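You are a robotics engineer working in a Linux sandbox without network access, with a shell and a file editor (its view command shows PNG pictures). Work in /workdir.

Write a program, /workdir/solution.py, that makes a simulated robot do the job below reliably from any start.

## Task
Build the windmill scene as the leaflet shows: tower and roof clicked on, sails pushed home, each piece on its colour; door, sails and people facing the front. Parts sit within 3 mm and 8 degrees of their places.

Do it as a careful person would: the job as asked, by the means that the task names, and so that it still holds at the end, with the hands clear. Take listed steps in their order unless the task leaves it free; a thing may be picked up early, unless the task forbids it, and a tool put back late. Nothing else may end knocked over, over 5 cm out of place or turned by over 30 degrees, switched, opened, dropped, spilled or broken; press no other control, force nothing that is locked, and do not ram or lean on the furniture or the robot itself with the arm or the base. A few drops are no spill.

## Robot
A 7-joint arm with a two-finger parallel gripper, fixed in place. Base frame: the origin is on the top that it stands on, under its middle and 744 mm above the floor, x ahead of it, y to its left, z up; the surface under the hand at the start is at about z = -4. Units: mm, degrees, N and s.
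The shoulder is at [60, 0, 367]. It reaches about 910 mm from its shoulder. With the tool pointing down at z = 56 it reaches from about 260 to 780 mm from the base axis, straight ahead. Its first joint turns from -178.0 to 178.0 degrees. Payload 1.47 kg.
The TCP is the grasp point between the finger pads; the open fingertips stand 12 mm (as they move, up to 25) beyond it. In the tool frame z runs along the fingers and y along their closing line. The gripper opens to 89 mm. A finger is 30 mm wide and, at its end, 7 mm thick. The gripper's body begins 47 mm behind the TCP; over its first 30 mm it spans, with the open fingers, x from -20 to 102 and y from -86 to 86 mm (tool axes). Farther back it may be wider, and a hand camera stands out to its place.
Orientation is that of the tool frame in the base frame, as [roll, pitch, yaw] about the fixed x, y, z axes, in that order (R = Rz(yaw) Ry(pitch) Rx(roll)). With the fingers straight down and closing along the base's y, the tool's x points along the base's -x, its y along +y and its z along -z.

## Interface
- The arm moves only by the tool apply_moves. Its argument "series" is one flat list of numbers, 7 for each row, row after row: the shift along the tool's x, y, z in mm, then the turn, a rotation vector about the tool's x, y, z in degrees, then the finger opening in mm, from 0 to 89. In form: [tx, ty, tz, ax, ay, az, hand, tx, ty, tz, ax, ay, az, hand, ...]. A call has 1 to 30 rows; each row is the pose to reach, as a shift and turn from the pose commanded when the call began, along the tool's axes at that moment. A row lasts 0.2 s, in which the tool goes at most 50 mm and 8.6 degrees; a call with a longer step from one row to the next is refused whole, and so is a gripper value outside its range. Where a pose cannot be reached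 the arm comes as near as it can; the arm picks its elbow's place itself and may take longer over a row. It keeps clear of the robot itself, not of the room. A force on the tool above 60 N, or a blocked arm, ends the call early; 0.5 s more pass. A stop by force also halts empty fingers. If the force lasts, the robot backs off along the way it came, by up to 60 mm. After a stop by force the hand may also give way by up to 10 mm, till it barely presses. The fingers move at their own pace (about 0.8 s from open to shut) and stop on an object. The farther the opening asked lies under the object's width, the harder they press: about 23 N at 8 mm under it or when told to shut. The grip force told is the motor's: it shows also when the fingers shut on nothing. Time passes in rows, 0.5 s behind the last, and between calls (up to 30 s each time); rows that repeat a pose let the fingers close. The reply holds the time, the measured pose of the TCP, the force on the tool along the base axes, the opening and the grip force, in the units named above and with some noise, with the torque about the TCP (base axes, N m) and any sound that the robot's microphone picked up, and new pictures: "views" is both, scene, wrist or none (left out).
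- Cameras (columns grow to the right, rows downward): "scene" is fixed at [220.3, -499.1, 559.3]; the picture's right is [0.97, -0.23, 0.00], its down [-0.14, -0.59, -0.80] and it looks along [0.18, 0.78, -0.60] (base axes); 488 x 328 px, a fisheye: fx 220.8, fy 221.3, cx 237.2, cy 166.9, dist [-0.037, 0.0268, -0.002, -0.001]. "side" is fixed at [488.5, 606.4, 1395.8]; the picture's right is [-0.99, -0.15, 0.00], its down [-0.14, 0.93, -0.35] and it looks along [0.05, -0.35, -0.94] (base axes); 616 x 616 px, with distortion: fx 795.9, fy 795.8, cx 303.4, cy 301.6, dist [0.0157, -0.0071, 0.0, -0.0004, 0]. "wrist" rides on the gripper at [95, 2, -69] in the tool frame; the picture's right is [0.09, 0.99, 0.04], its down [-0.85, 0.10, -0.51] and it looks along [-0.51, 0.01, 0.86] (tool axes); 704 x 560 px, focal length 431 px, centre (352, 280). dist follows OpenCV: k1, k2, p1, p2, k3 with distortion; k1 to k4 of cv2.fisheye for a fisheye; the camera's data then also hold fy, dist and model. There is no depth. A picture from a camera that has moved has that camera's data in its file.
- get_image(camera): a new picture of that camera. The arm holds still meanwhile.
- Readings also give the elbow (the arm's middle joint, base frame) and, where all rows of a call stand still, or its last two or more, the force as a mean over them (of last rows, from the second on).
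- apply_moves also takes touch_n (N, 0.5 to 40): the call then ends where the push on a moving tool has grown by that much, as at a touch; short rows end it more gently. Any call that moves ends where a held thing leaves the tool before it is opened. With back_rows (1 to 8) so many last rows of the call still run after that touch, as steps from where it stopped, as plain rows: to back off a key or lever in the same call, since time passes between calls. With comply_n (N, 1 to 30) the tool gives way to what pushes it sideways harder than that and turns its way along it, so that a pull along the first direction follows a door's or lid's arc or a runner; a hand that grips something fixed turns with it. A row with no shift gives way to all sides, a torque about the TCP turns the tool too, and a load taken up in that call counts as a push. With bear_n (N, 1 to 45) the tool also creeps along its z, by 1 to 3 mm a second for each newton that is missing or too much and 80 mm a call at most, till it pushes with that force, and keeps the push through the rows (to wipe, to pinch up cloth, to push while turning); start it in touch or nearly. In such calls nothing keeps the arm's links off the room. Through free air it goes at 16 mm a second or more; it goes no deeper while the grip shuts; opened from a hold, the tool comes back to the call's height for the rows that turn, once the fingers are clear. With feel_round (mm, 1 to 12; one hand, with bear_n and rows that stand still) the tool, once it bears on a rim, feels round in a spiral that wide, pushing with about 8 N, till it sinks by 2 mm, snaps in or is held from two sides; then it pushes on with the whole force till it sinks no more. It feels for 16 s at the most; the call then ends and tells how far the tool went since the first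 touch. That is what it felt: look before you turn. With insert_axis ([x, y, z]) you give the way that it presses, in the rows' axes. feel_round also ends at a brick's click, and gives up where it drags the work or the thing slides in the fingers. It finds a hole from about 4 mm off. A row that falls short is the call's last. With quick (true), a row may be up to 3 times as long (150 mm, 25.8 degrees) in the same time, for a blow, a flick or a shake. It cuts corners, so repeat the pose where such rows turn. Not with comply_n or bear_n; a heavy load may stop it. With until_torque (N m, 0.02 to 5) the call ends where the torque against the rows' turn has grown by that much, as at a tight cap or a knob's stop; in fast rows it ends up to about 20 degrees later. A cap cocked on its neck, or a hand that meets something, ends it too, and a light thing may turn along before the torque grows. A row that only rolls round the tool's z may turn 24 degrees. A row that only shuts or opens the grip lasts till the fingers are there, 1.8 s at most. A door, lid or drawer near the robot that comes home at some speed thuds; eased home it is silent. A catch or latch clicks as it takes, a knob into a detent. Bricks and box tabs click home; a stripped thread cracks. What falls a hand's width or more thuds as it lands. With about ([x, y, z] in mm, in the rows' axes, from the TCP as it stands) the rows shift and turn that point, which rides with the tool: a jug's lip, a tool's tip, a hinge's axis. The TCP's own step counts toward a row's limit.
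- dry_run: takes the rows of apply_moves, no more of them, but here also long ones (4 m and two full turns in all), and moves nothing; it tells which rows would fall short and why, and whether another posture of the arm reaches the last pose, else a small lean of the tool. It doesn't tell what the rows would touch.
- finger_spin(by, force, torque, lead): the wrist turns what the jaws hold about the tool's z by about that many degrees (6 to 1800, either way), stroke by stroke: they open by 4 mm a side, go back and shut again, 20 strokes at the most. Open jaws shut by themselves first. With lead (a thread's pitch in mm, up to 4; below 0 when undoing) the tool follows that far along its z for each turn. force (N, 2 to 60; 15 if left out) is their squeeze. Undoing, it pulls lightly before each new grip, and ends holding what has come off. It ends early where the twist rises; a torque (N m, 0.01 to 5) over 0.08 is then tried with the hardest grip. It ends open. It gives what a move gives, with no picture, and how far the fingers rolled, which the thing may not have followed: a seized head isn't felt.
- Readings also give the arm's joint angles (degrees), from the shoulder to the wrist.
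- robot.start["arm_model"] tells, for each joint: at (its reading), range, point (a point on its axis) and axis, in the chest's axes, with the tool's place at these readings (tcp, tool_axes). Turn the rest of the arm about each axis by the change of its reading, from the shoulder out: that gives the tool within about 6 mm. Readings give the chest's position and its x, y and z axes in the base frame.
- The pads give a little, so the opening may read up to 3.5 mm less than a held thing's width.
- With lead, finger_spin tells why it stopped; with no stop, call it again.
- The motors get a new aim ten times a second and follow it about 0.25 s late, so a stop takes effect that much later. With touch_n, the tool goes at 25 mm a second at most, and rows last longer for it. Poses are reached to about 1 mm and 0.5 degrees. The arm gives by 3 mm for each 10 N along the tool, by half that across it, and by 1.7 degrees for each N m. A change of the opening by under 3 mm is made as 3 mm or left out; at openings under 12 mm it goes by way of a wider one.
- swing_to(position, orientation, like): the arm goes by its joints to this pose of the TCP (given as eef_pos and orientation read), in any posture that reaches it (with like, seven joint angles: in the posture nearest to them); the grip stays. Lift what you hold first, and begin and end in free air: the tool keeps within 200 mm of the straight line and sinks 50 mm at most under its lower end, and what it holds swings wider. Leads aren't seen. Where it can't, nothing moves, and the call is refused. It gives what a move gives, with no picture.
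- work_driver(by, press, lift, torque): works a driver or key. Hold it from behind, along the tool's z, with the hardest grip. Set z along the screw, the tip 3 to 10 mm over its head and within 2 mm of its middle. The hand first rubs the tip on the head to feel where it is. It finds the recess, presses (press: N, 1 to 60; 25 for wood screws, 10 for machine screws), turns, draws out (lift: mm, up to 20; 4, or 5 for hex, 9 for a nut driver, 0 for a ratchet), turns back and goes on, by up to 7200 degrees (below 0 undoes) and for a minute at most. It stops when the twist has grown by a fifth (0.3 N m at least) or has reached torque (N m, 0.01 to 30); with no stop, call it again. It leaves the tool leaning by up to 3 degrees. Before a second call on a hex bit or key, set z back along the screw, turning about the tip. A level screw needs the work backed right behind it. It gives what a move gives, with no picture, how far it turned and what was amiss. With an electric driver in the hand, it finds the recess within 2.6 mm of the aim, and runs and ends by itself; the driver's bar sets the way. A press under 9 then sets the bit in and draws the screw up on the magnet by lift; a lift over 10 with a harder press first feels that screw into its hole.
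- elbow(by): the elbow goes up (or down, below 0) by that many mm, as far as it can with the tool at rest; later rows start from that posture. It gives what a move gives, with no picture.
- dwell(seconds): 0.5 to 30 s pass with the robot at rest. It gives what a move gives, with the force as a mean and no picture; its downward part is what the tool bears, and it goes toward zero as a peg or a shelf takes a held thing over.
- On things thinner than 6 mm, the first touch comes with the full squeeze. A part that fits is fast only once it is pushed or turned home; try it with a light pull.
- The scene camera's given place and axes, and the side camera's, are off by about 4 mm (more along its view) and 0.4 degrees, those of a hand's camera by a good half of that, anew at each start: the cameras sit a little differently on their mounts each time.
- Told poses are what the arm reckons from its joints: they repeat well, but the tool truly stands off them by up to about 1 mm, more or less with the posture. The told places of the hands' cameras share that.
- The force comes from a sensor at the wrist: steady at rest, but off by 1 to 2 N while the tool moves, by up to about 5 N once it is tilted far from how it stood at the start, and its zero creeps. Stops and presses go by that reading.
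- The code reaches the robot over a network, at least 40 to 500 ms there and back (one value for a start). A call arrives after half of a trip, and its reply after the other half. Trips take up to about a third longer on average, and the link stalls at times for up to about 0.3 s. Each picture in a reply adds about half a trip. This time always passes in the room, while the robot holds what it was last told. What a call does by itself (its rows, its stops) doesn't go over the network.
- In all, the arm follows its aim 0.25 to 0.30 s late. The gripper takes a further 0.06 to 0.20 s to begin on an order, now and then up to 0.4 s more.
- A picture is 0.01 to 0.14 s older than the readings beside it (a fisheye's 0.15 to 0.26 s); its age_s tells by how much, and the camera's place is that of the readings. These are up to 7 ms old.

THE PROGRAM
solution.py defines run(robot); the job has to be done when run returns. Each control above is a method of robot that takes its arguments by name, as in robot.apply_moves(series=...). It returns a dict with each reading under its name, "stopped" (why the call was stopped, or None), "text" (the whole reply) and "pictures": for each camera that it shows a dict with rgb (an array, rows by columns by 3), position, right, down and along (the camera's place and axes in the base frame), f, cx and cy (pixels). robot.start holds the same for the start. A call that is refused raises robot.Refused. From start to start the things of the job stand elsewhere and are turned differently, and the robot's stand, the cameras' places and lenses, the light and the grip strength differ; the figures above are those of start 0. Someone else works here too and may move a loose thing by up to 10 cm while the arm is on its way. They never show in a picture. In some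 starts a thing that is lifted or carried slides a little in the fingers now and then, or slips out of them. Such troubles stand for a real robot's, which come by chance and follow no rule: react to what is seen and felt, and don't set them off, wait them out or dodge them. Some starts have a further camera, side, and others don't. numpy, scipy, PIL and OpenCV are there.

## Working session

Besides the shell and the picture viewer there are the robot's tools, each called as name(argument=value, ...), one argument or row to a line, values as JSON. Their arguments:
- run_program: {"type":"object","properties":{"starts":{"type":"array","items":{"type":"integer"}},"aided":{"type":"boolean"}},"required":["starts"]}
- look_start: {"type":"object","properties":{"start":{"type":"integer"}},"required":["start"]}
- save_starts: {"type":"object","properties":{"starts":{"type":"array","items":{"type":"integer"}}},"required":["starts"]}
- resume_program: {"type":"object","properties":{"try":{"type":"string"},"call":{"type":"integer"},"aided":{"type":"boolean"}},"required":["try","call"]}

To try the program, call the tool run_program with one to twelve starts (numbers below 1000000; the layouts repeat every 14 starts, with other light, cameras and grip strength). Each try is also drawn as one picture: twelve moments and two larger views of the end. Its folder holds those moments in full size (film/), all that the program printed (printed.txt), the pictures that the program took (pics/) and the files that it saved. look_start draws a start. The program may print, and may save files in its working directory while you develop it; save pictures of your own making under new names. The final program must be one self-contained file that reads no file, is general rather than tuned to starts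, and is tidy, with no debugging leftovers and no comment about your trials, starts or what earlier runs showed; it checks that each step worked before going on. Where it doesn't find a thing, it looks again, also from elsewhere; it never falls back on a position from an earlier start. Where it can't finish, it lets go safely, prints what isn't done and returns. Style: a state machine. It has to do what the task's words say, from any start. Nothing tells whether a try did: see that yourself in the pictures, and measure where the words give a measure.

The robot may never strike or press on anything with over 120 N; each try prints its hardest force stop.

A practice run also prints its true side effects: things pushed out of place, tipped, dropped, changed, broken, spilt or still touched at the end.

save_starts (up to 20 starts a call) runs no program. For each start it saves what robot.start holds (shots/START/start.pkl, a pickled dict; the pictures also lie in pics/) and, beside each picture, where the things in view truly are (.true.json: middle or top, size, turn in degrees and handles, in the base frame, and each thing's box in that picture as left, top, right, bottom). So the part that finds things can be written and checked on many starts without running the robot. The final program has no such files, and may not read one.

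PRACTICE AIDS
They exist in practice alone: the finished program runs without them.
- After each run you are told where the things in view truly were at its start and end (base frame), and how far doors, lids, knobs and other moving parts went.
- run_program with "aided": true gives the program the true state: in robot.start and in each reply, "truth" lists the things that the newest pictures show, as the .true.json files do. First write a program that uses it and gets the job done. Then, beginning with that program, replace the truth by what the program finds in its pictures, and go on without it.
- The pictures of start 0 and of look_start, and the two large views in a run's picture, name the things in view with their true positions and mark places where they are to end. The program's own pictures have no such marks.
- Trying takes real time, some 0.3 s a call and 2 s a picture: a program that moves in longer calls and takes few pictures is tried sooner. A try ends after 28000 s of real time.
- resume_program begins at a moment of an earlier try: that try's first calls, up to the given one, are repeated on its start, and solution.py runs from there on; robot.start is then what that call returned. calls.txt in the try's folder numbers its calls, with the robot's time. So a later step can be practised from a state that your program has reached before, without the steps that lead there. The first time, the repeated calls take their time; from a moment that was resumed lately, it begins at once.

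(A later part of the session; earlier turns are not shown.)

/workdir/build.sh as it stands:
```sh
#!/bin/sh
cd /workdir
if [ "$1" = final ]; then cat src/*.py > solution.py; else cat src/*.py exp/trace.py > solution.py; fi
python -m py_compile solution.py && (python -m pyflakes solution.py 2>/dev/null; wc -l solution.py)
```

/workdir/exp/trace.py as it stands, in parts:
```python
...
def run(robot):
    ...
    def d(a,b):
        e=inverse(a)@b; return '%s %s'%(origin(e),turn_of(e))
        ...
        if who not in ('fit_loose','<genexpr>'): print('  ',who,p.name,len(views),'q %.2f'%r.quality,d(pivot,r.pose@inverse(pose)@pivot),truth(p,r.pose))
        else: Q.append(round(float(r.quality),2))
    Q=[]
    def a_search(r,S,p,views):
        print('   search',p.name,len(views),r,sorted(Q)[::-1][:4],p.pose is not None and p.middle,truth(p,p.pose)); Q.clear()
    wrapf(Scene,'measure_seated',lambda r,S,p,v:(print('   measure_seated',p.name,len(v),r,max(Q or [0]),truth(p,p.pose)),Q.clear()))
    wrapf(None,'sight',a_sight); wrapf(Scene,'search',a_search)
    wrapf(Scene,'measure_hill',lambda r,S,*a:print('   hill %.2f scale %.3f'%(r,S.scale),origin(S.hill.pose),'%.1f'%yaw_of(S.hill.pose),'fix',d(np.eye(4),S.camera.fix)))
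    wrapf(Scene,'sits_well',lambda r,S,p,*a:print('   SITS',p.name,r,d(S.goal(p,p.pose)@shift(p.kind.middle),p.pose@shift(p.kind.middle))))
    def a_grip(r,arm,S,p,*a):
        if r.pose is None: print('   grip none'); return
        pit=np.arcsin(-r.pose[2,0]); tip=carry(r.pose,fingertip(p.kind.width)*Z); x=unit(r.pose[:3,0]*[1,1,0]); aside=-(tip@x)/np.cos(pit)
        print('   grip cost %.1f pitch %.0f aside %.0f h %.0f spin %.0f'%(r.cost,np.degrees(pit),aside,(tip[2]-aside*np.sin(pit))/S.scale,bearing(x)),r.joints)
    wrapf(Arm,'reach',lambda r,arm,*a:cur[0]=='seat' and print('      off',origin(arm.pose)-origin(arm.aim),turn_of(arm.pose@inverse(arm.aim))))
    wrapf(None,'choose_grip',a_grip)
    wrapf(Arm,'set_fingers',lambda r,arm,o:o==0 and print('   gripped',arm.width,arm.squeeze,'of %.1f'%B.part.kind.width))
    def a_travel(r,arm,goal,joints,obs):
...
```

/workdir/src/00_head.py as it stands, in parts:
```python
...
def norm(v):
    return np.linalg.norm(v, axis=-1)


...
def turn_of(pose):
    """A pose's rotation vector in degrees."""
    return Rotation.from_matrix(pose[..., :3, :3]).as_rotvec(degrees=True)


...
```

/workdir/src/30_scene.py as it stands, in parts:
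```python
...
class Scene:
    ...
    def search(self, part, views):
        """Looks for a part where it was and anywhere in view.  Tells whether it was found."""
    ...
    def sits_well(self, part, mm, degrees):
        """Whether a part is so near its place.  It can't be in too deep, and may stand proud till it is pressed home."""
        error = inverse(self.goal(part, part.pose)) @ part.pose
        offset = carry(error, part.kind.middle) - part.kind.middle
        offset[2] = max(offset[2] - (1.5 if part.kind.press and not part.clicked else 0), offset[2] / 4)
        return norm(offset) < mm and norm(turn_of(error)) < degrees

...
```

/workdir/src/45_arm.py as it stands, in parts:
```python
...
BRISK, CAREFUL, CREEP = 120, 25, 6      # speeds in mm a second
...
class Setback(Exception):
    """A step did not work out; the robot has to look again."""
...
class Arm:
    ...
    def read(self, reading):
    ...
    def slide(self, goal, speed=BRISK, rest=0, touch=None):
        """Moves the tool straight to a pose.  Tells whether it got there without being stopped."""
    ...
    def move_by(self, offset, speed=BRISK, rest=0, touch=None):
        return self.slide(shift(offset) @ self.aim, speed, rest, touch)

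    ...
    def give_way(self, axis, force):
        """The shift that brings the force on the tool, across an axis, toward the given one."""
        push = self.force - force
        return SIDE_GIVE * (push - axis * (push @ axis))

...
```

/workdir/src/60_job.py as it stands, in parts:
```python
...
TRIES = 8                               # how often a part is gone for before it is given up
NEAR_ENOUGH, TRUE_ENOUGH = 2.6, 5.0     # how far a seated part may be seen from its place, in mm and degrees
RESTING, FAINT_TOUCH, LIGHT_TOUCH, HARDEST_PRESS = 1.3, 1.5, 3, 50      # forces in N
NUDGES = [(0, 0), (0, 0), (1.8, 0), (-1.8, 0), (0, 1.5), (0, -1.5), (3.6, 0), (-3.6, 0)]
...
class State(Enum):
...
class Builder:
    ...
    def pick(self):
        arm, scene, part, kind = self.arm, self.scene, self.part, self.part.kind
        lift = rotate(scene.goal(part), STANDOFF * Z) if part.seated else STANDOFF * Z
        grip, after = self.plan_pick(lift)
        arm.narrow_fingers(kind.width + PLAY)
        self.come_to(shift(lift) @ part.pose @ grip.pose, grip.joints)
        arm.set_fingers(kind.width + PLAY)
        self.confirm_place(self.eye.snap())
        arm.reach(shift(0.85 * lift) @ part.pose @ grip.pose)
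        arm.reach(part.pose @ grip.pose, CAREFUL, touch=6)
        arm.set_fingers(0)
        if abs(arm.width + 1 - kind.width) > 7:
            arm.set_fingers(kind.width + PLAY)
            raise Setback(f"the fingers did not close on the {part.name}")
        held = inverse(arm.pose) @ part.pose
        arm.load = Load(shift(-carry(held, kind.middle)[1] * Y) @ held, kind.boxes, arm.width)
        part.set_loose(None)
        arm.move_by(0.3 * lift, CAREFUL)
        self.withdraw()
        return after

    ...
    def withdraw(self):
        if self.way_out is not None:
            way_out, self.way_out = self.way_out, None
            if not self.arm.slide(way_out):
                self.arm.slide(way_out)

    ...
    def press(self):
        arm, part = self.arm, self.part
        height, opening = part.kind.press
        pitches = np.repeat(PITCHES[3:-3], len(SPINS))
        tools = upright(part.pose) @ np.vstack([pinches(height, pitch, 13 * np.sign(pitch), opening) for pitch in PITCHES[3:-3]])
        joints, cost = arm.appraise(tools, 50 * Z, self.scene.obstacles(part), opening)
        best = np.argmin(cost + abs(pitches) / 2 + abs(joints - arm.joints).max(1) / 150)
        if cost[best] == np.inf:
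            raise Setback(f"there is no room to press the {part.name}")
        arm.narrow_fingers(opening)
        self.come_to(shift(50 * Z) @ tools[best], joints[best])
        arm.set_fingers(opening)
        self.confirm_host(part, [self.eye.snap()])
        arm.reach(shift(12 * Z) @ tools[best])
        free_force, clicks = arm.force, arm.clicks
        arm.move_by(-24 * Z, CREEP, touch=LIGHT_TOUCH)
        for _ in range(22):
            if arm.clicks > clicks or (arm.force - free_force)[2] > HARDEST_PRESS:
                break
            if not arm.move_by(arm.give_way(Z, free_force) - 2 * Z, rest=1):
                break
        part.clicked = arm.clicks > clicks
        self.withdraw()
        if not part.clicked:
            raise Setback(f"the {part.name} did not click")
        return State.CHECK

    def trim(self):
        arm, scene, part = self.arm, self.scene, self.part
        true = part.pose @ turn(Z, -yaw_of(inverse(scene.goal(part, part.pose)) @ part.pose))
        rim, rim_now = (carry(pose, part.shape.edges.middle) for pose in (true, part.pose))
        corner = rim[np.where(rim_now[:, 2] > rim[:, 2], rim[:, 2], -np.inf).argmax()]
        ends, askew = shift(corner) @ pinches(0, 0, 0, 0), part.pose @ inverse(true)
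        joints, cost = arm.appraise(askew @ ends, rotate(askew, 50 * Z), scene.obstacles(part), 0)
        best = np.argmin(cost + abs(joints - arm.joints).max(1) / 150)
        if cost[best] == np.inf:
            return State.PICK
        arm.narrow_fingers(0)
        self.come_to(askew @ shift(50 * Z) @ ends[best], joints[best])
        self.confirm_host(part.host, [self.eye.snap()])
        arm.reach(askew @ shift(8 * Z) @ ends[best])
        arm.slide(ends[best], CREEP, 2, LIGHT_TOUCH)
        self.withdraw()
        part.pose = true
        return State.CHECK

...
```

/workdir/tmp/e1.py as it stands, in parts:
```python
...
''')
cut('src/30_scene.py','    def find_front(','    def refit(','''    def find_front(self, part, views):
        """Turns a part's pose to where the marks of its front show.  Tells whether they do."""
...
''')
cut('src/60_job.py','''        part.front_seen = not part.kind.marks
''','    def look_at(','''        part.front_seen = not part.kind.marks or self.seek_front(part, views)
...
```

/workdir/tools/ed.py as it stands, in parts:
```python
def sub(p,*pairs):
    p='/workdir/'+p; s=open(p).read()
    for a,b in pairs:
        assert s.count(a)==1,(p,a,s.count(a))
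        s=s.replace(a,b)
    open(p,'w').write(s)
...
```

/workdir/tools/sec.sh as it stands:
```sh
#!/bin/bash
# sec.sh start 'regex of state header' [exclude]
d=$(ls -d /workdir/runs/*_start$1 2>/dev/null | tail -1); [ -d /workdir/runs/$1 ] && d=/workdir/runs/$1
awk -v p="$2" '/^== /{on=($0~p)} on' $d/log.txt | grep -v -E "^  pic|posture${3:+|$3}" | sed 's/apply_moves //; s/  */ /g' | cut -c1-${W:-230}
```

```bash
cd /workdir && W=170 bash tools/sec.sh 85 '(TRIM|CHECK) sails|REVIEW' 'refit| off|gripped' | grep -v -E "(measure_seated|SITS) (left|right|drum|shep|sack|well|water|lav|mill|tower|roof)" | head -70;  W=170 bash tools/sec.sh 86 '(TRIM|CHECK) sails|REVIEW' | grep -E "==|SITS sails"
```

```text
== CHECK sails call 238 t 418 cpu 27
 measure_seated sails 2 True 0.54 ERR [0.4 0.1 0.5] yaw 30.3 tilt 91.7/92
 SITS sails True [ 0.4 -0.8 -0.2] [0.9 1.7 2.9]
== REVIEW miller call 555 t 958 cpu 52
 measure_seated sails 4 True 0.54 ERR [0.5 0.7 0.2] yaw 12.0 tilt 91.9/92
 SITS sails False [ 1. -1. -0.4] [1.6 1.8 9.5]
== CHECK sails call 570 t 978 cpu 55
 measure_seated sails 2 True 0.57 ERR [0.8 0.3 0.3] yaw 11.6 tilt 91.8/92
 SITS sails False [ 0.8 -1. -0.2] [1.7 1.7 9.4]
 SITS sails True [ 0.8 -1. -0.2] [1.7 1.7 9.4]
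== TRIM sails call 576 t 987 cpu 56
 577 [ 0. 0. -0. 0. -0. 0. 0.] at [367.3, 173.0, 226.5] F [0.84, -1.19, 1.26] w 0.0 
 580 [ 0. 0. 42. -0. 0. 0. 0.] at [351.5, 240.7, 238.6] F [0.99, -0.7, 1.17] w 0.0 
 581 [ 8.7 11.7 15.7 7.7 -5.5 -0.3 0. ] at [363.0, 234.9, 230.1] F [1.5, -0.7, 2.7] w 0.0 stopped in row 15: tou 
 582 [ -9.9 -13.6 -51.7 -5.6 4. 0.2 0. ] at [345.3, 243.2, 280.5] F [0.9, -0.7, 1.6] w 0.0 
== CHECK sails call 582 t 997 cpu 56
 measure_seated sails 2 True 0.57 ERR [0.9 0.1 0.5] yaw 15.4 tilt 91.9/92
 SITS sails False [ 0.6 -1.1 -0.2] [2. 1.7 6.8]
 SITS sails True [ 0.6 -1.1 -0.2] [2. 1.7 6.8]
== TRIM sails call 588 t 1005 cpu 57
 589 [-0. 0. -0. 0. -0. 0. 0.] at [366.9, 172.4, 227.1] F [0.92, -1.05, 1.35] w 0.0 
 592 [ 0. -0. 42. -0. 0. -0. 0.] at [355.4, 238.5, 237.6] F [0.9, -0.58, 1.22] w 0.0 
 593 [ 6.3 8.7 13.4 5.6 -4. -0.2 0. ] at [365.3, 234.1, 229.1] F [1.5, -1.4, 3.6] w 0.0 stopped in row 14: tou 
 594 [ -7.9 -11. -51.6 -4.5 3.2 0.2 0. ] at [351.7, 240.5, 279.6] F [0.9, -1.2, 1.4] w 0.0 
== CHECK sails call 594 t 1014 cpu 57
 measure_seated sails 2 True 0.56 ERR [1. 0.2 0.4] yaw 18.4 tilt 91.9/92
 SITS sails False [ 0.6 -1.2 -0.3] [1.9 1.8 5.7]
 SITS sails True [ 0.6 -1.2 -0.3] [1.9 1.8 5.7]
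== TRIM sails call 600 t 1022 cpu 58
 601 [-0. 0. -0. 0. -0. 0. 0.] at [367.5, 172.8, 226.9] F [0.57, -1.0, 1.31] w 0.0 
 604 [ 0. 0. 42. 0. -0. -0. 0.] at [357.4, 237.3, 236.9] F [1.04, -0.51, 1.27] w 0.0 
 605 [ 7.1 5.7 12.4 3.7 -4.4 -0.2 0. ] at [365.2, 234.0, 229.3] F [1.2, -1.1, 2.8] w 0.0 stopped in row 12: tou 
 606 [ -8.3 -6.8 -50.7 -2.8 3.4 0.1 0. ] at [354.4, 239.4, 279.3] F [0.9, -0.9, 1.6] w 0.0 
== CHECK sails call 606 t 1031 cpu 59
 measure_seated sails 2 True 0.53 ERR [0.9 0.2 0.4] yaw 21.0 tilt 91.8/92
 SITS sails False [ 0.6 -1.2 -0.2] [1.9 1.7 4.8]
 SITS sails True [ 0.6 -1.2 -0.2] [1.9 1.7 4.8]
== TRIM sails call 612 t 1039 cpu 60
 613 [ 0. 0. 0. 0. -0. 0. 0.] at [367.6, 172.7, 226.7] F [0.78, -1.12, 1.74] w 0.0 
 616 [ 0. 0. 42. 0. 0. -0. 0.] at [358.7, 236.5, 236.7] F [1.24, -0.53, 1.22] w 0.0 
 617 [ 5.9 4.7 11.6 3.1 -3.7 -0.1 0. ] at [365.7, 233.7, 228.9] F [1.3, -1.3, 2.1] w 0.0 stopped in row 12: tou 
 618 [ -7.1 -5.8 -50.6 -2.4 2.9 0.1 0. ] at [356.6, 238.3, 278.6] F [0.9, -1.0, 1.2] w 0.0 
== CHECK sails call 618 t 1049 cpu 60
 measure_seated sails 2 True 0.54 ERR [0.8 0.2 0.5] yaw 22.7 tilt 91.7/92
 SITS sails False [ 0.6 -1.2 -0.2] [2.1 1.7 4.2]
 SITS sails True [ 0.6 -1.2 -0.2] [2.1 1.7 4.2]
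== TRIM sails call 624 t 1056 cpu 61
 625 [-0. 0. 0. 0. -0. 0. 0.] at [367.3, 172.3, 226.7] F [0.52, -1.19, 1.53] w 0.0 
 628 [ 0. -0. 42. 0. -0. -0. 0.] at [359.6, 236.0, 236.3] F [0.98, -0.62, 1.11] w 0.0 
 629 [ 5.2 4.2 11.2 2.7 -3.3 -0.1 0. ] at [367.4, 233.4, 226.6] F [1.33, -0.84, 2.61] w 0.0 
 630 [ -8.3 -6.8 -52.5 -2.7 3.3 0.1 0. ] at [357.2, 238.2, 279.0] F [1.1, -0.6, 1.1] w 0.0 
== CHECK sails call 630 t 1066 cpu 61
 measure_seated sails 2 True 0.52 ERR [0.9 0.2 0.5] yaw -36.1 tilt 91.8/92
 SITS sails True [ 0.6 -1.2 -0.1] [2.1 1.8 1.3]
== REVIEW sails call 636 t 1074 cpu 62
 measure_seated sails 4 True 0.5 ERR [0.7 0.6 0.6] yaw -34.1 tilt 91.7/92
 SITS sails True [ 0.9 -0.8 -0.4] [1.8 1.7 1.2]
== CHECK sails call 210 t 307 cpu 28
 SITS sails True [-0.2 -0.7 0.2] [ 1.8 -0.2 0.4]
== REVIEW miller call 528 t 683 cpu 54
 SITS sails False [ 1. -0.4 -0.2] [ 1.7 1.8 -7.7]
== CHECK sails call 536 t 694 cpu 56
 SITS sails False [ 1.1 -0.8 -0.1] [ 1.6 1.7 -7.4]
 SITS sails True [ 1.1 -0.8 -0.1] [ 1.6 1.7 -7.4]
== TRIM sails call 540 t 700 cpu 57
== CHECK sails call 546 t 709 cpu 58
 SITS sails True [ 0.4 -1.2 -1.1] [1.5 1.2 3.2]
== REVIEW sails call 551 t 714 cpu 59
 SITS sails True [ 0.6 -0.8 -0.3] [1.6 1.4 3.1]
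```

```bash
cd /workdir && cat > tools/t33.py <<'E'
import re,glob,numpy as np,collections
D=collections.defaultdict(list)
for f in sorted(glob.glob('/workdir/runs/0*_start*/log.txt')):
    if int(f.split('/')[-2][:3])<18: continue
    secs=open(f).read().split('\n== ')[1:]
    for a,sec in zip(secs,secs[1:]):
        if sec.startswith('CHECK') and a.startswith('SEAT'):
            m=re.search(r'SITS (.*?) (True|False) \[(.*?)\] \[(.*?)\]',sec); e=re.search(r'measure_seated.*yaw ([-\d.]+)',sec)
            if m and e: D[m[1]].append([np.linalg.norm(np.array(m[3].split(),float)[:2]),np.linalg.norm(np.array(m[4].split(),float)),abs(float(e[1]))])
np.set_printoptions(precision=1,suppress=True,linewidth=200)
for k,v in D.items():
    v=np.sort(v,0)[::-1]; print(k.ljust(16),len(v),'mm',v[:4,0],'turn',v[:7,1],'yawerr',v[:5,2])
E
python tools/t33.py
```

```text
tower            33 mm [0.8 0.8 0.8 0.7] turn [7.8 4.9 2.5 2.3 2.1 2.  2. ] yawerr [1.1 0.9 0.8 0.8 0.7]
roof             33 mm [0.8 0.7 0.7 0.6] turn [2.6 2.  1.9 1.9 1.8 1.7 1.5] yawerr [1.4 1.3 0.9 0.8 0.8]
sails            36 mm [2.3 1.4 1.4 1.2] turn [11.1  4.9  3.6  3.5  3.5  3.3  3.3] yawerr [44.9 33.3 32.8 30.5 30.4]
left cypress     32 mm [1.7 1.7 1.5 1.5] turn [1.3 0.7 0.5 0.4 0.4 0.3 0.3] yawerr [0. 0. 0. 0. 0.]
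right cypress    32 mm [1.3 1.2 1.1 1.1] turn [0.9 0.5 0.5 0.4 0.4 0.4 0.4] yawerr [0. 0. 0. 0. 0.]
drummer          33 mm [1.6 1.1 1.  1. ] turn [7.3 3.2 2.  2.  2.  1.9 1.4] yawerr [1.3 1.2 1.2 1.2 1.1]
shepherd         32 mm [1.4 1.3 1.  1. ] turn [1.8 1.6 1.6 1.5 1.1 1.1 1. ] yawerr [1.  0.9 0.9 0.7 0.6]
sack             32 mm [1.6 1.6 1.5 1. ] turn [1.5 1.1 0.8 0.7 0.7 0.6 0.6] yawerr [0. 0. 0. 0. 0.]
well             32 mm [1.1 1.  1.  1. ] turn [0.6 0.5 0.5 0.4 0.4 0.4 0.4] yawerr [0. 0. 0. 0. 0.]
water carrier    33 mm [1.3 1.1 1.1 1.1] turn [10.   2.2  2.2  1.7  1.3  1.2  1.2] yawerr [2.1 1.1 1.1 1.1 1. ]
lavender seller  33 mm [1.6 1.4 1.4 1.4] turn [7.3 3.6 1.8 1.5 1.5 1.3 1.3] yawerr [1.5 1.1 1.1 0.9 0.8]
miller           34 mm [2.1 1.8 1.8 1.7] turn [2.6 2.3 2.1 1.6 1.5 1.4 1.3] yawerr [2.6 2.2 1.2 1.1 0.9]
```

```bash
cd /workdir && python - <<'E'
import sys; sys.path.insert(0,'tools')
from ed import *
sub('src/30_scene.py',('norm(turn_of(error)) < degrees','abs(turn_of(error)).max() < degrees'))
sub('src/60_job.py',
('2.6, 5.0 ','2.6, 4.0 '),
('RESTING, FAINT_TOUCH, LIGHT_TOUCH, HARDEST_PRESS = 1.3, 1.5, 3, 50      #','RESTING, FAINT_TOUCH, LIGHT_TOUCH, FIRM_TOUCH, HARDEST_PRESS = 1.3, 1.5, 3, 6, 52      #'),
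('CAREFUL, touch=6)','CAREFUL, FIRM_TOUCH)'),
('arm.slide(ends[best], CREEP, 2, LIGHT_TOUCH)','arm.slide(ends[best], CREEP, 2, FIRM_TOUCH)'),
('''        free_force, clicks = arm.force, arm.clicks
        arm.move_by(-24 * Z, CREEP, touch=LIGHT_TOUCH)
        for _ in range(22):
            if arm.clicks > clicks or (arm.force - free_force)[2] > HARDEST_PRESS:
                break
            if not arm.move_by(arm.give_way(Z, free_force) - 2 * Z, rest=1):
                break
        part.clicked = arm.clicks > clicks
        self.withdraw()
        if not part.clicked:
            raise Setback(f"the {part.name} did not click")
        return State.CHECK
''','''        part.clicked = self.bear_down()
        self.withdraw()
        if not part.clicked:
            raise Setback(f"the {part.name} did not click")
        return State.CHECK

    def bear_down(self):
        """Presses ever harder, and keeps the push straight as the arm bends.  Tells whether a click was heard."""
        arm, free_force, clicks, drift = self.arm, self.arm.force, self.arm.clicks, 0
        arm.move_by(-24 * Z, CREEP, touch=LIGHT_TOUCH)
        for _ in range(24):
            if arm.clicks > clicks or (arm.force - free_force)[2] > HARDEST_PRESS:
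                break
            aside = arm.give_way(Z, free_force)
            drift = np.clip(drift + aside / 3, -0.8, 0.8)
            arm.move_by(drift + aside - 2 * Z, rest=1)
        return arm.clicks > clicks
'''))
sub('exp/trace.py',("lambda r,S,p,*a:print('   SITS'","lambda r,S,p,*a:a[1]<300 and print('   SITS'"))
E
./build.sh; W=170 bash tools/sec.sh 85 'SEAT' | grep -E "^==|FEEL|refit hill" | awk '/^==/{h=$0;n=0} /FEEL/{print h; print} /refit hill/{n++; if(n==1) print substr(h,1,22), $0}' | cut -c1-190
```

```text
2130 solution.py
== SEAT tower call 86   refit hill 1 q 0.46 [ 0.8 -0.5 -0.3] [ 0. -0. 0.1] ERR [ 0.5 -0.7 1. ] yaw -0.5 tilt 0.0/0
== SEAT roof call 143   refit hill 1 q 0.40 [0.6 0.7 0.2] [0. 0. 0.] ERR [0.6 0.1 1.4] yaw -0.6 tilt 0.0/0
== SEAT roof call 143 t 232 cpu 21
 152 [0 0 0 0 0 0 0] at [345.4, 281.2, 152.7] F [-0.59, -0.16, 3.01] w 54.5 FEEL 
== SEAT sails call 198  refit hill 1 q 0.59 [ 0.7 0.4 -0.3] [ 0. 0. -0.1] ERR [ 0.3 -0.5 0.6] yaw -0.3 tilt 0.0/0
== SEAT left cypress c  refit hill 1 q 0.55 [-0.7 0.2 0.3] [ 0. -0. -0.1] ERR [-0.3 0.2 1.3] yaw -0.3 tilt 0.0/0
== SEAT right cypress   refit hill 1 q 0.61 [-0.3 0.5 0.4] [ 0. 0. -0.1] ERR [0.1 0.2 1.3] yaw -0.3 tilt 0.0/0
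== SEAT drummer call 3  refit hill 1 q 0.62 [ 0.3 0.4 -0.2] [-0. -0. 0.] ERR [-0.1 0.9 0.9] yaw -0.2 tilt 0.0/0
== SEAT drummer call 320 t 548 cpu 35
 329 [0 0 0 0 0 0 0] at [469.1, 247.6, 82.7] F [-0.12, 0.59, 3.48] w 21.6 FEEL 
== SEAT drummer call 320 t 548 cpu 35
 337 [0 0 0 0 0 0 0] at [467.9, 250.3, 82.8] F [0.14, 0.2, 3.23] w 21.6 FEEL 1.0]] 
== SEAT shepherd call   refit hill 1 q 0.60 [0.5 0.5 0.1] [-0. 0. -0.] ERR [ 0.1 -0.3 1.2] yaw 0.1 tilt 0.0/0
== SEAT sack call 401   refit hill 1 q 0.68 [-0.2 -0.5 0.1] [0. 0. 0.1] ERR [-0.7 -0.5 1.2] yaw 0.1 tilt 0.0/0
== SEAT well call 439   refit hill 1 q 0.61 [-0.8 0.9 -0.6] [-0. 0. -0.2] ERR [-0.3 0.3 0.8] yaw -0.0 tilt 0.0/0
== SEAT water carrier   refit hill 1 q 0.87 [ 0.4 -0.3 0.1] [ 0. -0. 0.] ERR [-0.2 0. 1.1] yaw 0.2 tilt 0.0/0
== SEAT lavender selle  refit hill 1 q 0.71 [ 0.8 0.1 -0.1] [ 0. -0. -0.1] ERR [ 0.1 -0.3 1.4] yaw 0.2 tilt 0.0/0
== SEAT miller call 53  refit hill 1 q 0.77 [ 0.8 -0.5 -0.4] [-0. -0. 0.] ERR [ 0.2 -0.2 1.1] yaw 0.2 tilt 0.0/0
```

```bash
cd /workdir && W=190 bash tools/sec.sh 85 '(PICK|SEAT) drummer' ' off' | head -40;  W=190 bash tools/sec.sh 85 'SEAT roof' ' off|refit hill' | head -20
```

```text
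== PICK drummer call 312 t 533 cpu 34
 grip cost 3.0 pitch 17 aside 4 h 27 spin 135 [-25.6 -19. 1.3 168.1 -18.7 43.2 -36.1]
 confirm_place drummer 1 q 0.72 [ 0.1 0.2 -0. ] [-0. 0. -0.] ERR [ 0.2 -0.2 1. ] yaw -0.2 tilt 0.0/0
 317 [22.4 -0. 73.2 0. -0. 0. 36.8] at [248.0, -126.7, 63.2] F [0.32, 0.97, 0.51] w 36.4 
 gripped 21.6 27.7 of 24.8
== SEAT drummer call 320 t 548 cpu 35
 measure_load drummer 1 q 0.56 [-0. -0.2 0.2] [ 0. -0. 0.2] ERR [-0.4 0. 0.3] yaw 0.9 tilt 0.2/0
 refit hill 1 q 0.62 [ 0.3 0.4 -0.2] [-0. -0. 0.] ERR [-0.1 0.9 0.9] yaw -0.2 tilt 0.0/0
 324 [20.4 0.6 66.8 0.1 -0. 0.2 0. ] at [468.2, 245.3, 98.4] F [0.39, 0.71, 0.25] w 21.6 
 measure_load drummer 1 q 0.45 [-0. -0. -0.] [-0. -0.1 -0.7] ERR [-0.6 0.4 0.2] yaw 0.2 tilt 0.1/0
 refit hill 2 q 0.64 [-0. -0.1 0. ] [-0. -0. -0.] ERR [-0.2 0.8 1. ] yaw -0.3 tilt 0.0/0
 326 [ 2.9 -0.1 9.5 -0.2 -0.1 -0.6 0. ] at [468.1, 245.4, 88.5] F [0.35, 0.47, 0.26] w 21.6 
 327 [ 4.6 0.1 15. -0. -0. 0. 0. ] at [468.6, 245.3, 82.8] F [0.3, 0.6, 1.2] w 21.6 stopped in row 8: touc 
 328 [ 2.9 0. 9.6 -0. -0. 0. 0. ] at [468.6, 245.4, 82.8] F [0.2, 0.7, 1.2] w 21.6 stopped in row 3: touc 
 329 [0 0 0 0 0 0 0] at [469.1, 247.6, 82.7] F [-0.12, 0.59, 3.48] w 21.6 FEEL 
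 measure_load drummer 1 q 0.23 [ 1.4 0.2 -0. ] [-0. 1.7 -0.3] ERR [-0.5 1.7 6.2] yaw -0.8 tilt 1.9/1
 measure_load drummer 1 q 0.50 [-0.5 -0. 0.5] [-0.1 0. -0. ] ERR [0.3 0. 0.7] yaw -0.5 tilt 0.5/1
 331 [ -3.4 -0.1 -11. 0. 0. -0. 0. ] at [469.9, 249.5, 93.2] F [0.6, 0.7, 0.3] w 21.6 
 332 [-3.6 -1.9 -7.2 -0.4 0.3 -0.1 0. ] at [468.0, 247.3, 101.5] F [0.26, 0.57, 0.37] w 21.6 
 measure_load drummer 1 q 0.46 [-0. 0. -0.1] [ 0. -0.1 -0.5] ERR [-0.3 -0.8 0.4] yaw -1.4 tilt 0.5/0
 refit hill 1 q 0.66 [-0.1 1.1 -0.1] [-0. -0. 0.3] ERR [0.2 0.8 0.9] yaw -0.0 tilt 0.0/0
 334 [ 4.1 0.8 9.2 -0.2 -0.1 -0.8 0. ] at [468.5, 249.0, 91.7] F [0.21, 0.47, 0.32] w 21.6 
 335 [ 4.4 0.1 14.4 0. -0. -0. 0. ] at [468.9, 248.3, 87.7] F [0.1, -0.1, 0.8] w 21.6 stopped in row 6: touc 
 336 [ 3.3 0.1 10.6 0. -0. -0. 0. ] at [468.1, 248.6, 87.0] F [-0.3, -0.4, 0.3] w 21.6 stopped in row 3: touc 
 337 [0 0 0 0 0 0 0] at [467.9, 250.3, 82.8] F [0.14, 0.2, 3.23] w 21.6 FEEL 1.0]] 
 338 [-0. 0. -0. 0. 0. -0. 0.] at [467.7, 250.3, 82.9] F [1.26, -2.37, 5.92] w 21.6 
 339 [-0.6 -0. 0.2 0. 0. -0. 0. ] at [467.4, 250.8, 82.9] F [0.29, -1.83, 6.07] w 21.6 
 340 [-0.4 -0.2 0.1 0. 0. -0. 0. ] at [467.4, 250.7, 82.9] F [0.32, -1.1, 5.7] w 21.6 
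 341 [-0.3 -0.1 0.1 0. 0. -0. 0. ] at [467.4, 250.7, 82.9] F [0.35, -1.05, 5.63] w 21.6 
 342 [-0.3 -0.1 0.1 0. 0. -0. 0. ] at [467.3, 250.4, 82.9] F [0.44, 0.09, 5.16] w 21.6 
 343 [ 0. 0. 0. 0. 0. -0. 36.8] at [467.1, 250.0, 82.9] F [0.35, 0.47, 0.58] w 36.4 
 344 [-28.2 -1.6 -80.6 0.9 0.2 1.9 36.8] at [464.8, 246.7, 165.8] F [0.1, 0.2, 0.2] w 36.4 
== SEAT roof call 143 t 232 cpu 21
 measure_load roof 1 q 0.63 [-0. -0.2 0.6] [-0. -0.8 -0.1] ERR [ 0. -0.2 1.6] yaw 0.1 tilt 0.8/0
 refit tower 1 q 0.41 [-0.1 -0.2 -0. ] [ 0. -0. 0.] ERR [0.4 0.1 1.1] yaw -0.1 tilt 0.0/0
 147 [ 9.6 -1.1 66.1 -0. -0.8 -0.1 0. ] at [342.2, 278.7, 175.7] F [0.06, 0.37, -0.13] w 54.5 
 measure_load roof 1 q 0.59 [-0. 0. -0.] [-0. -0.1 -0.1] ERR [0.2 0.3 0.7] yaw -1.0 tilt 0.3/1
 refit tower 2 q 0.47 [-0.1 -0. -0.1] [0. 0. 0.] ERR [0.3 0.1 1. ] yaw -0.1 tilt 0.0/0
 149 [ 1.5 0. 10. -0. -0.1 -0.1 0. ] at [342.6, 278.9, 165.6] F [0.02, 0.03, 0.35] w 54.5 
 150 [ 2.9 -0.1 18.3 0. -0. -0. 0. ] at [342.5, 279.2, 160.1] F [0.0, 0.4, 0.3] w 54.5 stopped in row 7: touc 
 151 [ 2. -0. 12.8 0. -0. -0. 0. ] at [342.5, 279.1, 159.7] F [-0.2, -0.4, 0.3] w 54.5 stopped in row 2: touc 
 152 [0 0 0 0 0 0 0] at [345.4, 281.2, 152.7] F [-0.59, -0.16, 3.01] w 54.5 FEEL 
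 153 [ 0. 0. 0. 0. -0. 0. 0.] at [345.4, 281.2, 152.7] F [-2.79, 0.89, 2.05] w 54.5 
 154 [-0.6 0.1 0.1 0. -0. 0. 0. ] at [345.3, 281.2, 152.8] F [-1.2, 0.37, 1.25] w 54.5 
 155 [-0.2 0. 0. 0. -0. 0. 0. ] at [345.3, 281.2, 152.8] F [-0.75, 0.16, 1.06] w 54.5 
 156 [-0.1 0. 0. 0. -0. 0. 0. ] at [345.3, 281.2, 152.8] F [-0.74, 0.21, 1.04] w 54.5 
 157 [-0.2 0. 0. 0. -0. 0. 0. ] at [345.3, 281.2, 152.8] F [-0.74, 0.21, 1.05] w 54.5 
 158 [-0.2 0. 0. 0. -0. 0. 0. ] at [345.3, 281.2, 152.8] F [-0.72, 0.23, 1.05] w 54.5 
 159 [-0.1 0. 0. 0. -0. 0. 0. ] at [345.3, 281.2, 152.8] F [-0.67, 0.24, 1.01] w 54.5 
 160 [-0.1 0. 0. 0. -0. 0. 0. ] at [345.3, 281.2, 152.8] F [-0.63, 0.23, 0.97] w 54.5 
 161 [ 0. 0. 0. 0. -0. 0. 67.6] at [345.3, 281.2, 152.8] F [-0.16, 0.21, 0.66] w 67.2 
 162 [-14.2 4.5 -88.8 0.1 0.9 -0.6 67.6] at [343.0, 277.5, 242.4] F [-0.5, 0.2, 0.3] w 67.2 
```

run_program(
  starts=[89,90,91,92,93,97,66,96],
  aided=true,
)

```text
start 89: the program ran to its end; ended at 957 s after 569 calls; force stops 0; side effects: none; picture: runs/023_start89/film.png
truly, at the start (base frame, mm): plaster hill middle [502.0, 255.0, 6.0], turned 133.0 degrees; sail cross middle [805.0, 324.0, 36.0], turned -85.0 degrees; clay cypress middle [396.0, -94.0, 47.0], turned -152.0 degrees; clay cypress middle [271.0, 54.0, 47.0], turned -159.0 degrees; brown shepherd figure middle [460.0, 69.0, 29.0], turned 58.0 degrees; red drummer figure middle [227.0, -211.0, 29.0], turned -115.0 degrees; clay well middle [246.0, -28.0, 9.0], turned 166.0 degrees; clay sack middle [391.0, -160.0, 17.0], turned 1.0 degrees; white miller figure middle [331.0, -59.0, 29.0], turned -68.0 degrees; purple lavender seller figure middle [554.0, -1.0, 29.0], turned 130.0 degrees; blue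 water carrier figure middle [368.0, 133.0, 29.0], turned 175.0 degrees; mill tower middle [602.0, 404.0, 21.0], turned -162.0 degrees; mill roof middle [699.0, 537.0, 27.0], turned -90.0 degrees; leaflet middle [676.0, -93.0, 130.0], turned -136.0 degrees
truly, at the end (base frame, mm): plaster hill middle [500.0, 254.0, 6.0], turned 132.0 degrees; sail cross middle [533.0, 206.0, 134.0], turned -10.0 degrees; clay cypress middle [552.0, 127.0, 63.0], turned 141.0 degrees; clay cypress middle [380.0, 317.0, 63.0], turned -156.0 degrees; brown shepherd figure middle [456.0, 236.0, 45.0], turned 132.0 degrees; red drummer figure middle [418.0, 277.0, 45.0], turned 131.0 degrees; clay well middle [431.0, 332.0, 25.0], turned -96.0 degrees; clay sack middle [621.0, 190.0, 32.0], turned 90.0 degrees; white miller figure middle [524.0, 298.0, 45.0], turned 132.0 degrees; purple lavender seller figure middle [488.0, 340.0, 45.0], turned 132.0 degrees; blue water carrier figure middle [450.0, 380.0, 45.0], turned 132.0 degrees; mill tower middle [515.0, 189.0, 65.0], turned 134.0 degrees; mill roof middle [515.0, 189.0, 145.0], turned 132.0 degrees

start 90: the program ran to its end; ended at 1389 s after 774 calls; force stops 0; side effects: none; picture: runs/023_start90/film.png
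truly, at the start (base frame, mm): plaster hill middle [210.0, 363.0, 9.0], turned 173.0 degrees; sail cross middle [511.0, 649.0, 42.0], turned 157.0 degrees; clay cypress middle [444.0, -18.0, 54.0], turned -70.0 degrees; clay cypress middle [441.0, 77.0, 54.0], turned -100.0 degrees; brown shepherd figure middle [364.0, 46.0, 34.0], turned -21.0 degrees; red drummer figure middle [420.0, 135.0, 34.0], turned -164.0 degrees; clay well middle [468.0, 293.0, 12.0], turned 142.0 degrees; clay sack middle [190.0, 20.0, 20.0], turned 109.0 degrees; white miller figure middle [304.0, 170.0, 34.0], turned -107.0 degrees; purple lavender seller figure middle [267.0, -104.0, 34.0], turned 85.0 degrees; blue water carrier figure middle [441.0, 231.0, 34.0], turned 17.0 degrees; mill tower middle [150.0, 580.0, 25.0], turned 130.0 degrees; mill roof middle [350.0, 649.0, 32.0], turned -45.0 degrees
truly, at the end (base frame, mm): plaster hill middle [212.0, 361.0, 9.0], turned 172.0 degrees; sail cross middle [273.0, 342.0, 150.0], turned 173.0 degrees; clay cypress middle [345.0, 291.0, 72.0], turned -136.0 degrees; clay cypress middle [64.0, 331.0, 72.0], turned 21.0 degrees; brown shepherd figure middle [187.0, 315.0, 51.0], turned 170.0 degrees; red drummer figure middle [125.0, 324.0, 51.0], turned 170.0 degrees; clay well middle [99.0, 379.0, 30.0], turned 147.0 degrees; clay sack middle [359.0, 392.0, 38.0], turned -30.0 degrees; white miller figure middle [201.0, 416.0, 51.0], turned 171.0 degrees; purple lavender seller figure middle [140.0, 425.0, 51.0], turned 172.0 degrees; blue water carrier figure middle [80.0, 434.0, 51.0], turned 171.0 degrees; mill tower middle [270.0, 317.0, 73.0], turned 171.0 degrees; mill roof middle [270.0, 317.0, 161.0], turned 172.0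 degrees

start 91: the program ran to its end; ended at 1113 s after 607 calls; force stops 0; side effects: none; picture: runs/023_start91/film.png
truly, at the start (base frame, mm): plaster hill middle [187.0, 452.0, 6.0], turned -2.0 degrees; sail cross middle [404.0, 659.0, 40.0], turned 68.0 degrees; clay cypress middle [202.0, 277.0, 53.0], turned -107.0 degrees; clay cypress middle [438.0, 20.0, 53.0], turned -117.0 degrees; brown shepherd figure middle [231.0, 49.0, 32.0], turned 175.0 degrees; red drummer figure middle [342.0, 57.0, 32.0], turned 6.0 degrees; clay well middle [368.0, 270.0, 9.0], turned -53.0 degrees; clay sack middle [251.0, -55.0, 18.0], turned 152.0 degrees; white miller figure middle [435.0, 256.0, 32.0], turned 170.0 degrees; purple lavender seller figure middle [344.0, 217.0, 32.0], turned -110.0 degrees; blue water carrier figure middle [110.0, 253.0, 32.0], turned -106.0 degrees; mill tower middle [217.0, 717.0, 23.0], turned 179.0 degrees; mill roof middle [191.0, 609.0, 30.0], turned -26.0 degrees
truly, at the end (base frame, mm): plaster hill middle [187.0, 452.0, 6.0], turned -2.0 degrees; sail cross middle [120.0, 464.0, 155.0], turned 149.0 degrees; clay cypress middle [40.0, 510.0, 72.0], turned -36.0 degrees; clay cypress middle [338.0, 501.0, 72.0], turned -85.0 degrees; brown shepherd figure middle [208.0, 503.0, 50.0], turned -3.0 degrees; red drummer figure middle [273.0, 502.0, 50.0], turned -2.0 degrees; clay well middle [309.0, 446.0, 27.0], turned 119.0 degrees; clay sack middle [37.0, 403.0, 36.0], turned 126.0 degrees; white miller figure middle [206.0, 395.0, 50.0], turned -1.0 degrees; purple lavender seller figure middle [271.0, 393.0, 50.0], turned -3.0 degrees; blue water carrier figure middle [336.0, 391.0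, 50.0], turned -1.0 degrees; mill tower middle [121.0, 492.0, 73.0], turned -2.0 degrees; mill roof middle [121.0, 492.0, 167.0], turned -4.0 degrees

start 92: the program ran to its end; ended at 832 s after 553 calls; force stops 0; side effects: none; picture: runs/023_start92/film.png
truly, at the start (base frame, mm): plaster hill middle [373.0, 332.0, 6.0], turned -92.0 degrees; sail cross middle [515.0, 599.0, 24.0], turned -178.0 degrees; clay cypress middle [266.0, 62.0, 48.0], turned -113.0 degrees; clay cypress middle [209.0, 156.0, 48.0], turned -123.0 degrees; brown shepherd figure middle [355.0, -32.0, 29.0], turned 176.0 degrees; red drummer figure middle [402.0, -120.0, 29.0], turned 78.0 degrees; clay well middle [282.0, -135.0, 9.0], turned 113.0 degrees; clay sack middle [414.0, 19.0, 17.0], turned -80.0 degrees; white miller figure middle [428.0, 102.0, 29.0], turned 28.0 degrees; purple lavender seller figure middle [294.0, -73.0, 29.0], turned -132.0 degrees; blue water carrier figure middle [359.0, 91.0, 29.0], turned -132.0 degrees; mill tower middle [330.0, 614.0, 21.0], turned -7.0 degrees; mill roof middle [201.0, 314.0, 28.0], turned 5.0 degrees; sail holder middle [452.0, 574.0, 17.0], turned -128.0 degrees
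truly, at the end (base frame, mm): plaster hill middle [374.0, 332.0, 6.0], turned -92.0 degrees; sail cross middle [385.0, 393.0, 139.0], turned 136.0 degrees; clay cypress middle [427.0, 463.0, 65.0], turned -97.0 degrees; clay cypress middle [418.0, 197.0, 65.0], turned -95.0 degrees; brown shepherd figure middle [419.0, 313.0, 46.0], turned -93.0 degrees; red drummer figure middle [418.0, 255.0, 46.0], turned -93.0 degrees; clay well middle [368.0, 224.0, 25.0], turned -43.0 degrees; clay sack middle [330.0, 467.0, 33.0], turned 103.0 degrees; white miller figure middle [324.0, 317.0, 46.0], turned -92.0 degrees; purple lavender seller figure middle [321.0, 258.0, 46.0], turned -91.0 degrees; blue water carrier figure middle [319.0, 201.0, 46.0], turned -94.0 degrees; mill tower middle [410.0, 391.0, 66.0], turned -94.0 degrees; mill roof middle [410.0, 391.0, 150.0], turned -94.0 degrees

start 93: the program ran to its end; ended at 980 s after 537 calls; force stops 0; side effects: none; picture: runs/023_start93/film.png
truly, at the start (base frame, mm): plaster hill middle [486.0, 142.0, 4.0], turned -129.0 degrees; sail cross middle [708.0, 319.0, 36.0], turned -131.0 degrees; clay cypress middle [364.0, -151.0, 48.0], turned -115.0 degrees; clay cypress middle [434.0, -291.0, 48.0], turned -123.0 degrees; brown shepherd figure middle [478.0, -103.0, 28.0], turned -54.0 degrees; red drummer figure middle [299.0, 276.0, 28.0], turned -119.0 degrees; clay well middle [210.0, 119.0, 7.0], turned 48.0 degrees; clay sack middle [336.0, 138.0, 15.0], turned 158.0 degrees; white miller figure middle [418.0, 329.0, 28.0], turned 94.0 degrees; purple lavender seller figure middle [293.0, -44.0, 28.0], turned -81.0 degrees; blue water carrier figure middle [320.0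, 214.0, 28.0], turned 130.0 degrees; mill tower middle [452.0, 429.0, 20.0], turned 175.0 degrees; mill roof middle [589.0, 353.0, 27.0], turned -34.0 degrees
truly, at the end (base frame, mm): plaster hill middle [486.0, 142.0, 4.0], turned -129.0 degrees; sail cross middle [533.0, 184.0, 144.0], turned 52.0 degrees; clay cypress middle [614.0, 220.0, 66.0], turned -118.0 degrees; clay cypress middle [438.0, 1.0, 66.0], turned -17.0 degrees; brown shepherd figure middle [513.0, 97.0, 45.0], turned -130.0 degrees; red drummer figure middle [475.0, 50.0, 45.0], turned -130.0 degrees; clay well middle [413.0, 55.0, 24.0], turned 154.0 degrees; clay sack middle [535.0, 283.0, 32.0], turned -44.0 degrees; white miller figure middle [435.0, 161.0, 45.0], turned -129.0 degrees; purple lavender seller figure middle [396.0, 113.0, 45.0], turned -127.0 degrees; blue water carrier figure middle [358.0, 67.0, 45.0], turned -128.0 degrees; mill tower middle [554.0, 169.0, 67.0], turned -129.0 degrees; mill roof middle [554.0, 169.0, 155.0], turned -128.0 degrees

start 97: the program ran to its end; ended at 868 s after 550 calls; force stops 0; side effects: none; picture: runs/023_start97/film.png
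truly, at the start (base frame, mm): plaster hill middle [310.0, 337.0, 6.0], turned -91.0 degrees; sail cross middle [392.0, 656.0, 32.0], turned -179.0 degrees; clay cypress middle [338.0, 29.0, 53.0], turned -65.0 degrees; clay cypress middle [478.0, 54.0, 53.0], turned -54.0 degrees; brown shepherd figure middle [262.0, -82.0, 32.0], turned 27.0 degrees; red drummer figure middle [413.0, 98.0, 32.0], turned 15.0 degrees; clay well middle [441.0, 287.0, 9.0], turned -30.0 degrees; clay sack middle [309.0, -62.0, 18.0], turned -3.0 degrees; white miller figure middle [182.0, 40.0, 32.0], turned 138.0 degrees; purple lavender seller figure middle [464.0, -25.0, 32.0], turned -74.0 degrees; blue water carrier figure middle [395.0, -43.0, 32.0], turned 121.0 degrees; mill tower middle [98.0, 421.0, 23.0], turned 113.0 degrees; mill roof middle [221.0, 576.0, 30.0], turned -6.0 degrees; sail holder middle [342.0, 586.0, 18.0], turned -76.0 degrees; leaflet middle [568.0, 336.0, 130.0], turned -88.0 degrees
truly, at the end (base frame, mm): plaster hill middle [310.0, 337.0, 6.0], turned -91.0 degrees; sail cross middle [321.0, 404.0, 153.0], turned 130.0 degrees; clay cypress middle [362.0, 189.0, 71.0], turned -99.0 degrees; clay cypress middle [366.0, 484.0, 71.0], turned 90.0 degrees; brown shepherd figure middle [362.0, 317.0, 50.0], turned -91.0 degrees; red drummer figure middle [361.0, 253.0, 50.0], turned -91.0 degrees; clay well middle [308.0, 218.0, 27.0], turned 162.0 degrees; clay sack middle [258.0, 485.0, 36.0], turned 178.0 degrees; white miller figure middle [255.0, 319.0, 50.0], turned -91.0 degrees; purple lavender seller figure middle [254.0, 254.0, 50.0], turned -91.0 degrees; blue water carrier figure middle [253.0, 190.0, 50.0], turned -90.0 degrees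; mill tower middle [348.0, 403.0, 73.0], turned -90.0 degrees; mill roof middle [348.0, 403.0, 165.0], turned -91.0 degrees

start 66: the program ran to its end; ended at 958 s after 564 calls; force stops 0; side effects: none; picture: runs/023_start66/film.png
truly, at the start (base frame, mm): plaster hill middle [507.0, 115.0, 5.0], turned -134.0 degrees; sail cross middle [707.0, 325.0, 38.0], turned -35.0 degrees; clay cypress middle [367.0, -129.0, 50.0], turned -148.0 degrees; clay cypress middle [197.0, -151.0, 50.0], turned -115.0 degrees; brown shepherd figure middle [289.0, -24.0, 30.0], turned -92.0 degrees; red drummer figure middle [321.0, -99.0, 30.0], turned 88.0 degrees; clay well middle [255.0, 69.0, 8.0], turned 79.0 degrees; clay sack middle [507.0, -231.0, 16.0], turned 46.0 degrees; white miller figure middle [213.0, -51.0, 30.0], turned -58.0 degrees; purple lavender seller figure middle [340.0, -173.0, 30.0], turned -90.0 degrees; blue water carrier figure middle [430.0, -172.0, 30.0], turned 147.0 degrees; mill tower middle [460.0, 296.0, 21.0], turned -161.0 degrees; mill roof middle [554.0, 440.0, 28.0], turned -113.0 degrees
truly, at the end (base frame, mm): plaster hill middle [506.0, 114.0, 5.0], turned -134.0 degrees; sail cross middle [558.0, 153.0, 146.0], turned 24.0 degrees; clay cypress middle [444.0, -23.0, 67.0], turned -173.0 degrees; clay cypress middle [640.0, 180.0, 67.0], turned -21.0 degrees; brown shepherd figure middle [528.0, 67.0, 47.0], turned -135.0 degrees; red drummer figure middle [486.0, 23.0, 47.0], turned -134.0 degrees; clay well middle [424.0, 34.0, 26.0], turned 164.0 degrees; clay sack middle [568.0, 252.0, 34.0], turned -67.0 degrees; white miller figure middle [456.0, 139.0, 47.0], turned -135.0 degrees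; purple lavender seller figure middle [412.0, 94.0, 47.0], turned -134.0 degrees; blue water carrier figure middle [370.0, 51.0, 47.0], turned -133.0 degrees; mill tower middle [576.0, 135.0, 69.0], turned -134.0 degrees; mill roof middle [576.0, 135.0, 157.0], turned -135.0 degrees

start 96: the program ran to its end; ended at 1065 s after 576 calls; force stops 0; side effects: none; picture: runs/023_start96/film.png
truly, at the start (base frame, mm): plaster hill middle [359.0, 396.0, 4.0], turned -95.0 degrees; sail cross middle [432.0, 713.0, 35.0], turned -29.0 degrees; clay cypress middle [419.0, 52.0, 47.0], turned -73.0 degrees; clay cypress middle [435.0, 97.0, 47.0], turned -85.0 degrees; brown shepherd figure middle [553.0, 96.0, 27.0], turned -178.0 degrees; red drummer figure middle [294.0, 53.0, 27.0], turned -157.0 degrees; clay well middle [377.0, -21.0, 7.0], turned -29.0 degrees; clay sack middle [359.0, 139.0, 15.0], turned -129.0 degrees; white miller figure middle [257.0, 24.0, 27.0], turned -127.0 degrees; purple lavender seller figure middle [406.0, 190.0, 27.0], turned -159.0 degrees; blue water carrier figure middle [470.0, 362.0, 27.0], turned 96.0 degrees; mill tower middle [179.0, 385.0, 19.0], turned 27.0 degrees; mill roof middle [194.0, 496.0, 26.0], turned -38.0 degrees; leaflet middle [619.0, 390.0, 132.0], turned -95.0 degrees
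truly, at the end (base frame, mm): plaster hill middle [360.0, 396.0, 4.0], turned -95.0 degrees; sail cross middle [374.0, 457.0, 138.0], turned 84.0 degrees; clay cypress middle [396.0, 258.0, 63.0], turned -111.0 degrees; clay cypress middle [421.0, 527.0, 63.0], turned -149.0 degrees; brown shepherd figure middle [406.0, 374.0, 44.0], turned -95.0 degrees; red drummer figure middle [399.0, 317.0, 44.0], turned -96.0 degrees; clay well middle [347.0, 287.0, 23.0], turned 131.0 degrees; clay sack middle [325.0, 536.0, 31.0], turned -49.0 degrees; white miller figure middle [308.0, 383.0, 44.0], turned -96.0 degrees; purple lavender seller figure middle [303.0, 326.0, 44.0], turned -95.0 degrees; blue water carrier figure middle [297.0, 267.0, 44.0], turned -95.0 degrees; mill tower middle [400.0, 454.0, 65.0], turned -96.0 degrees; mill roof middle [400.0, 454.0, 149.0], turned -97.0 degrees
```

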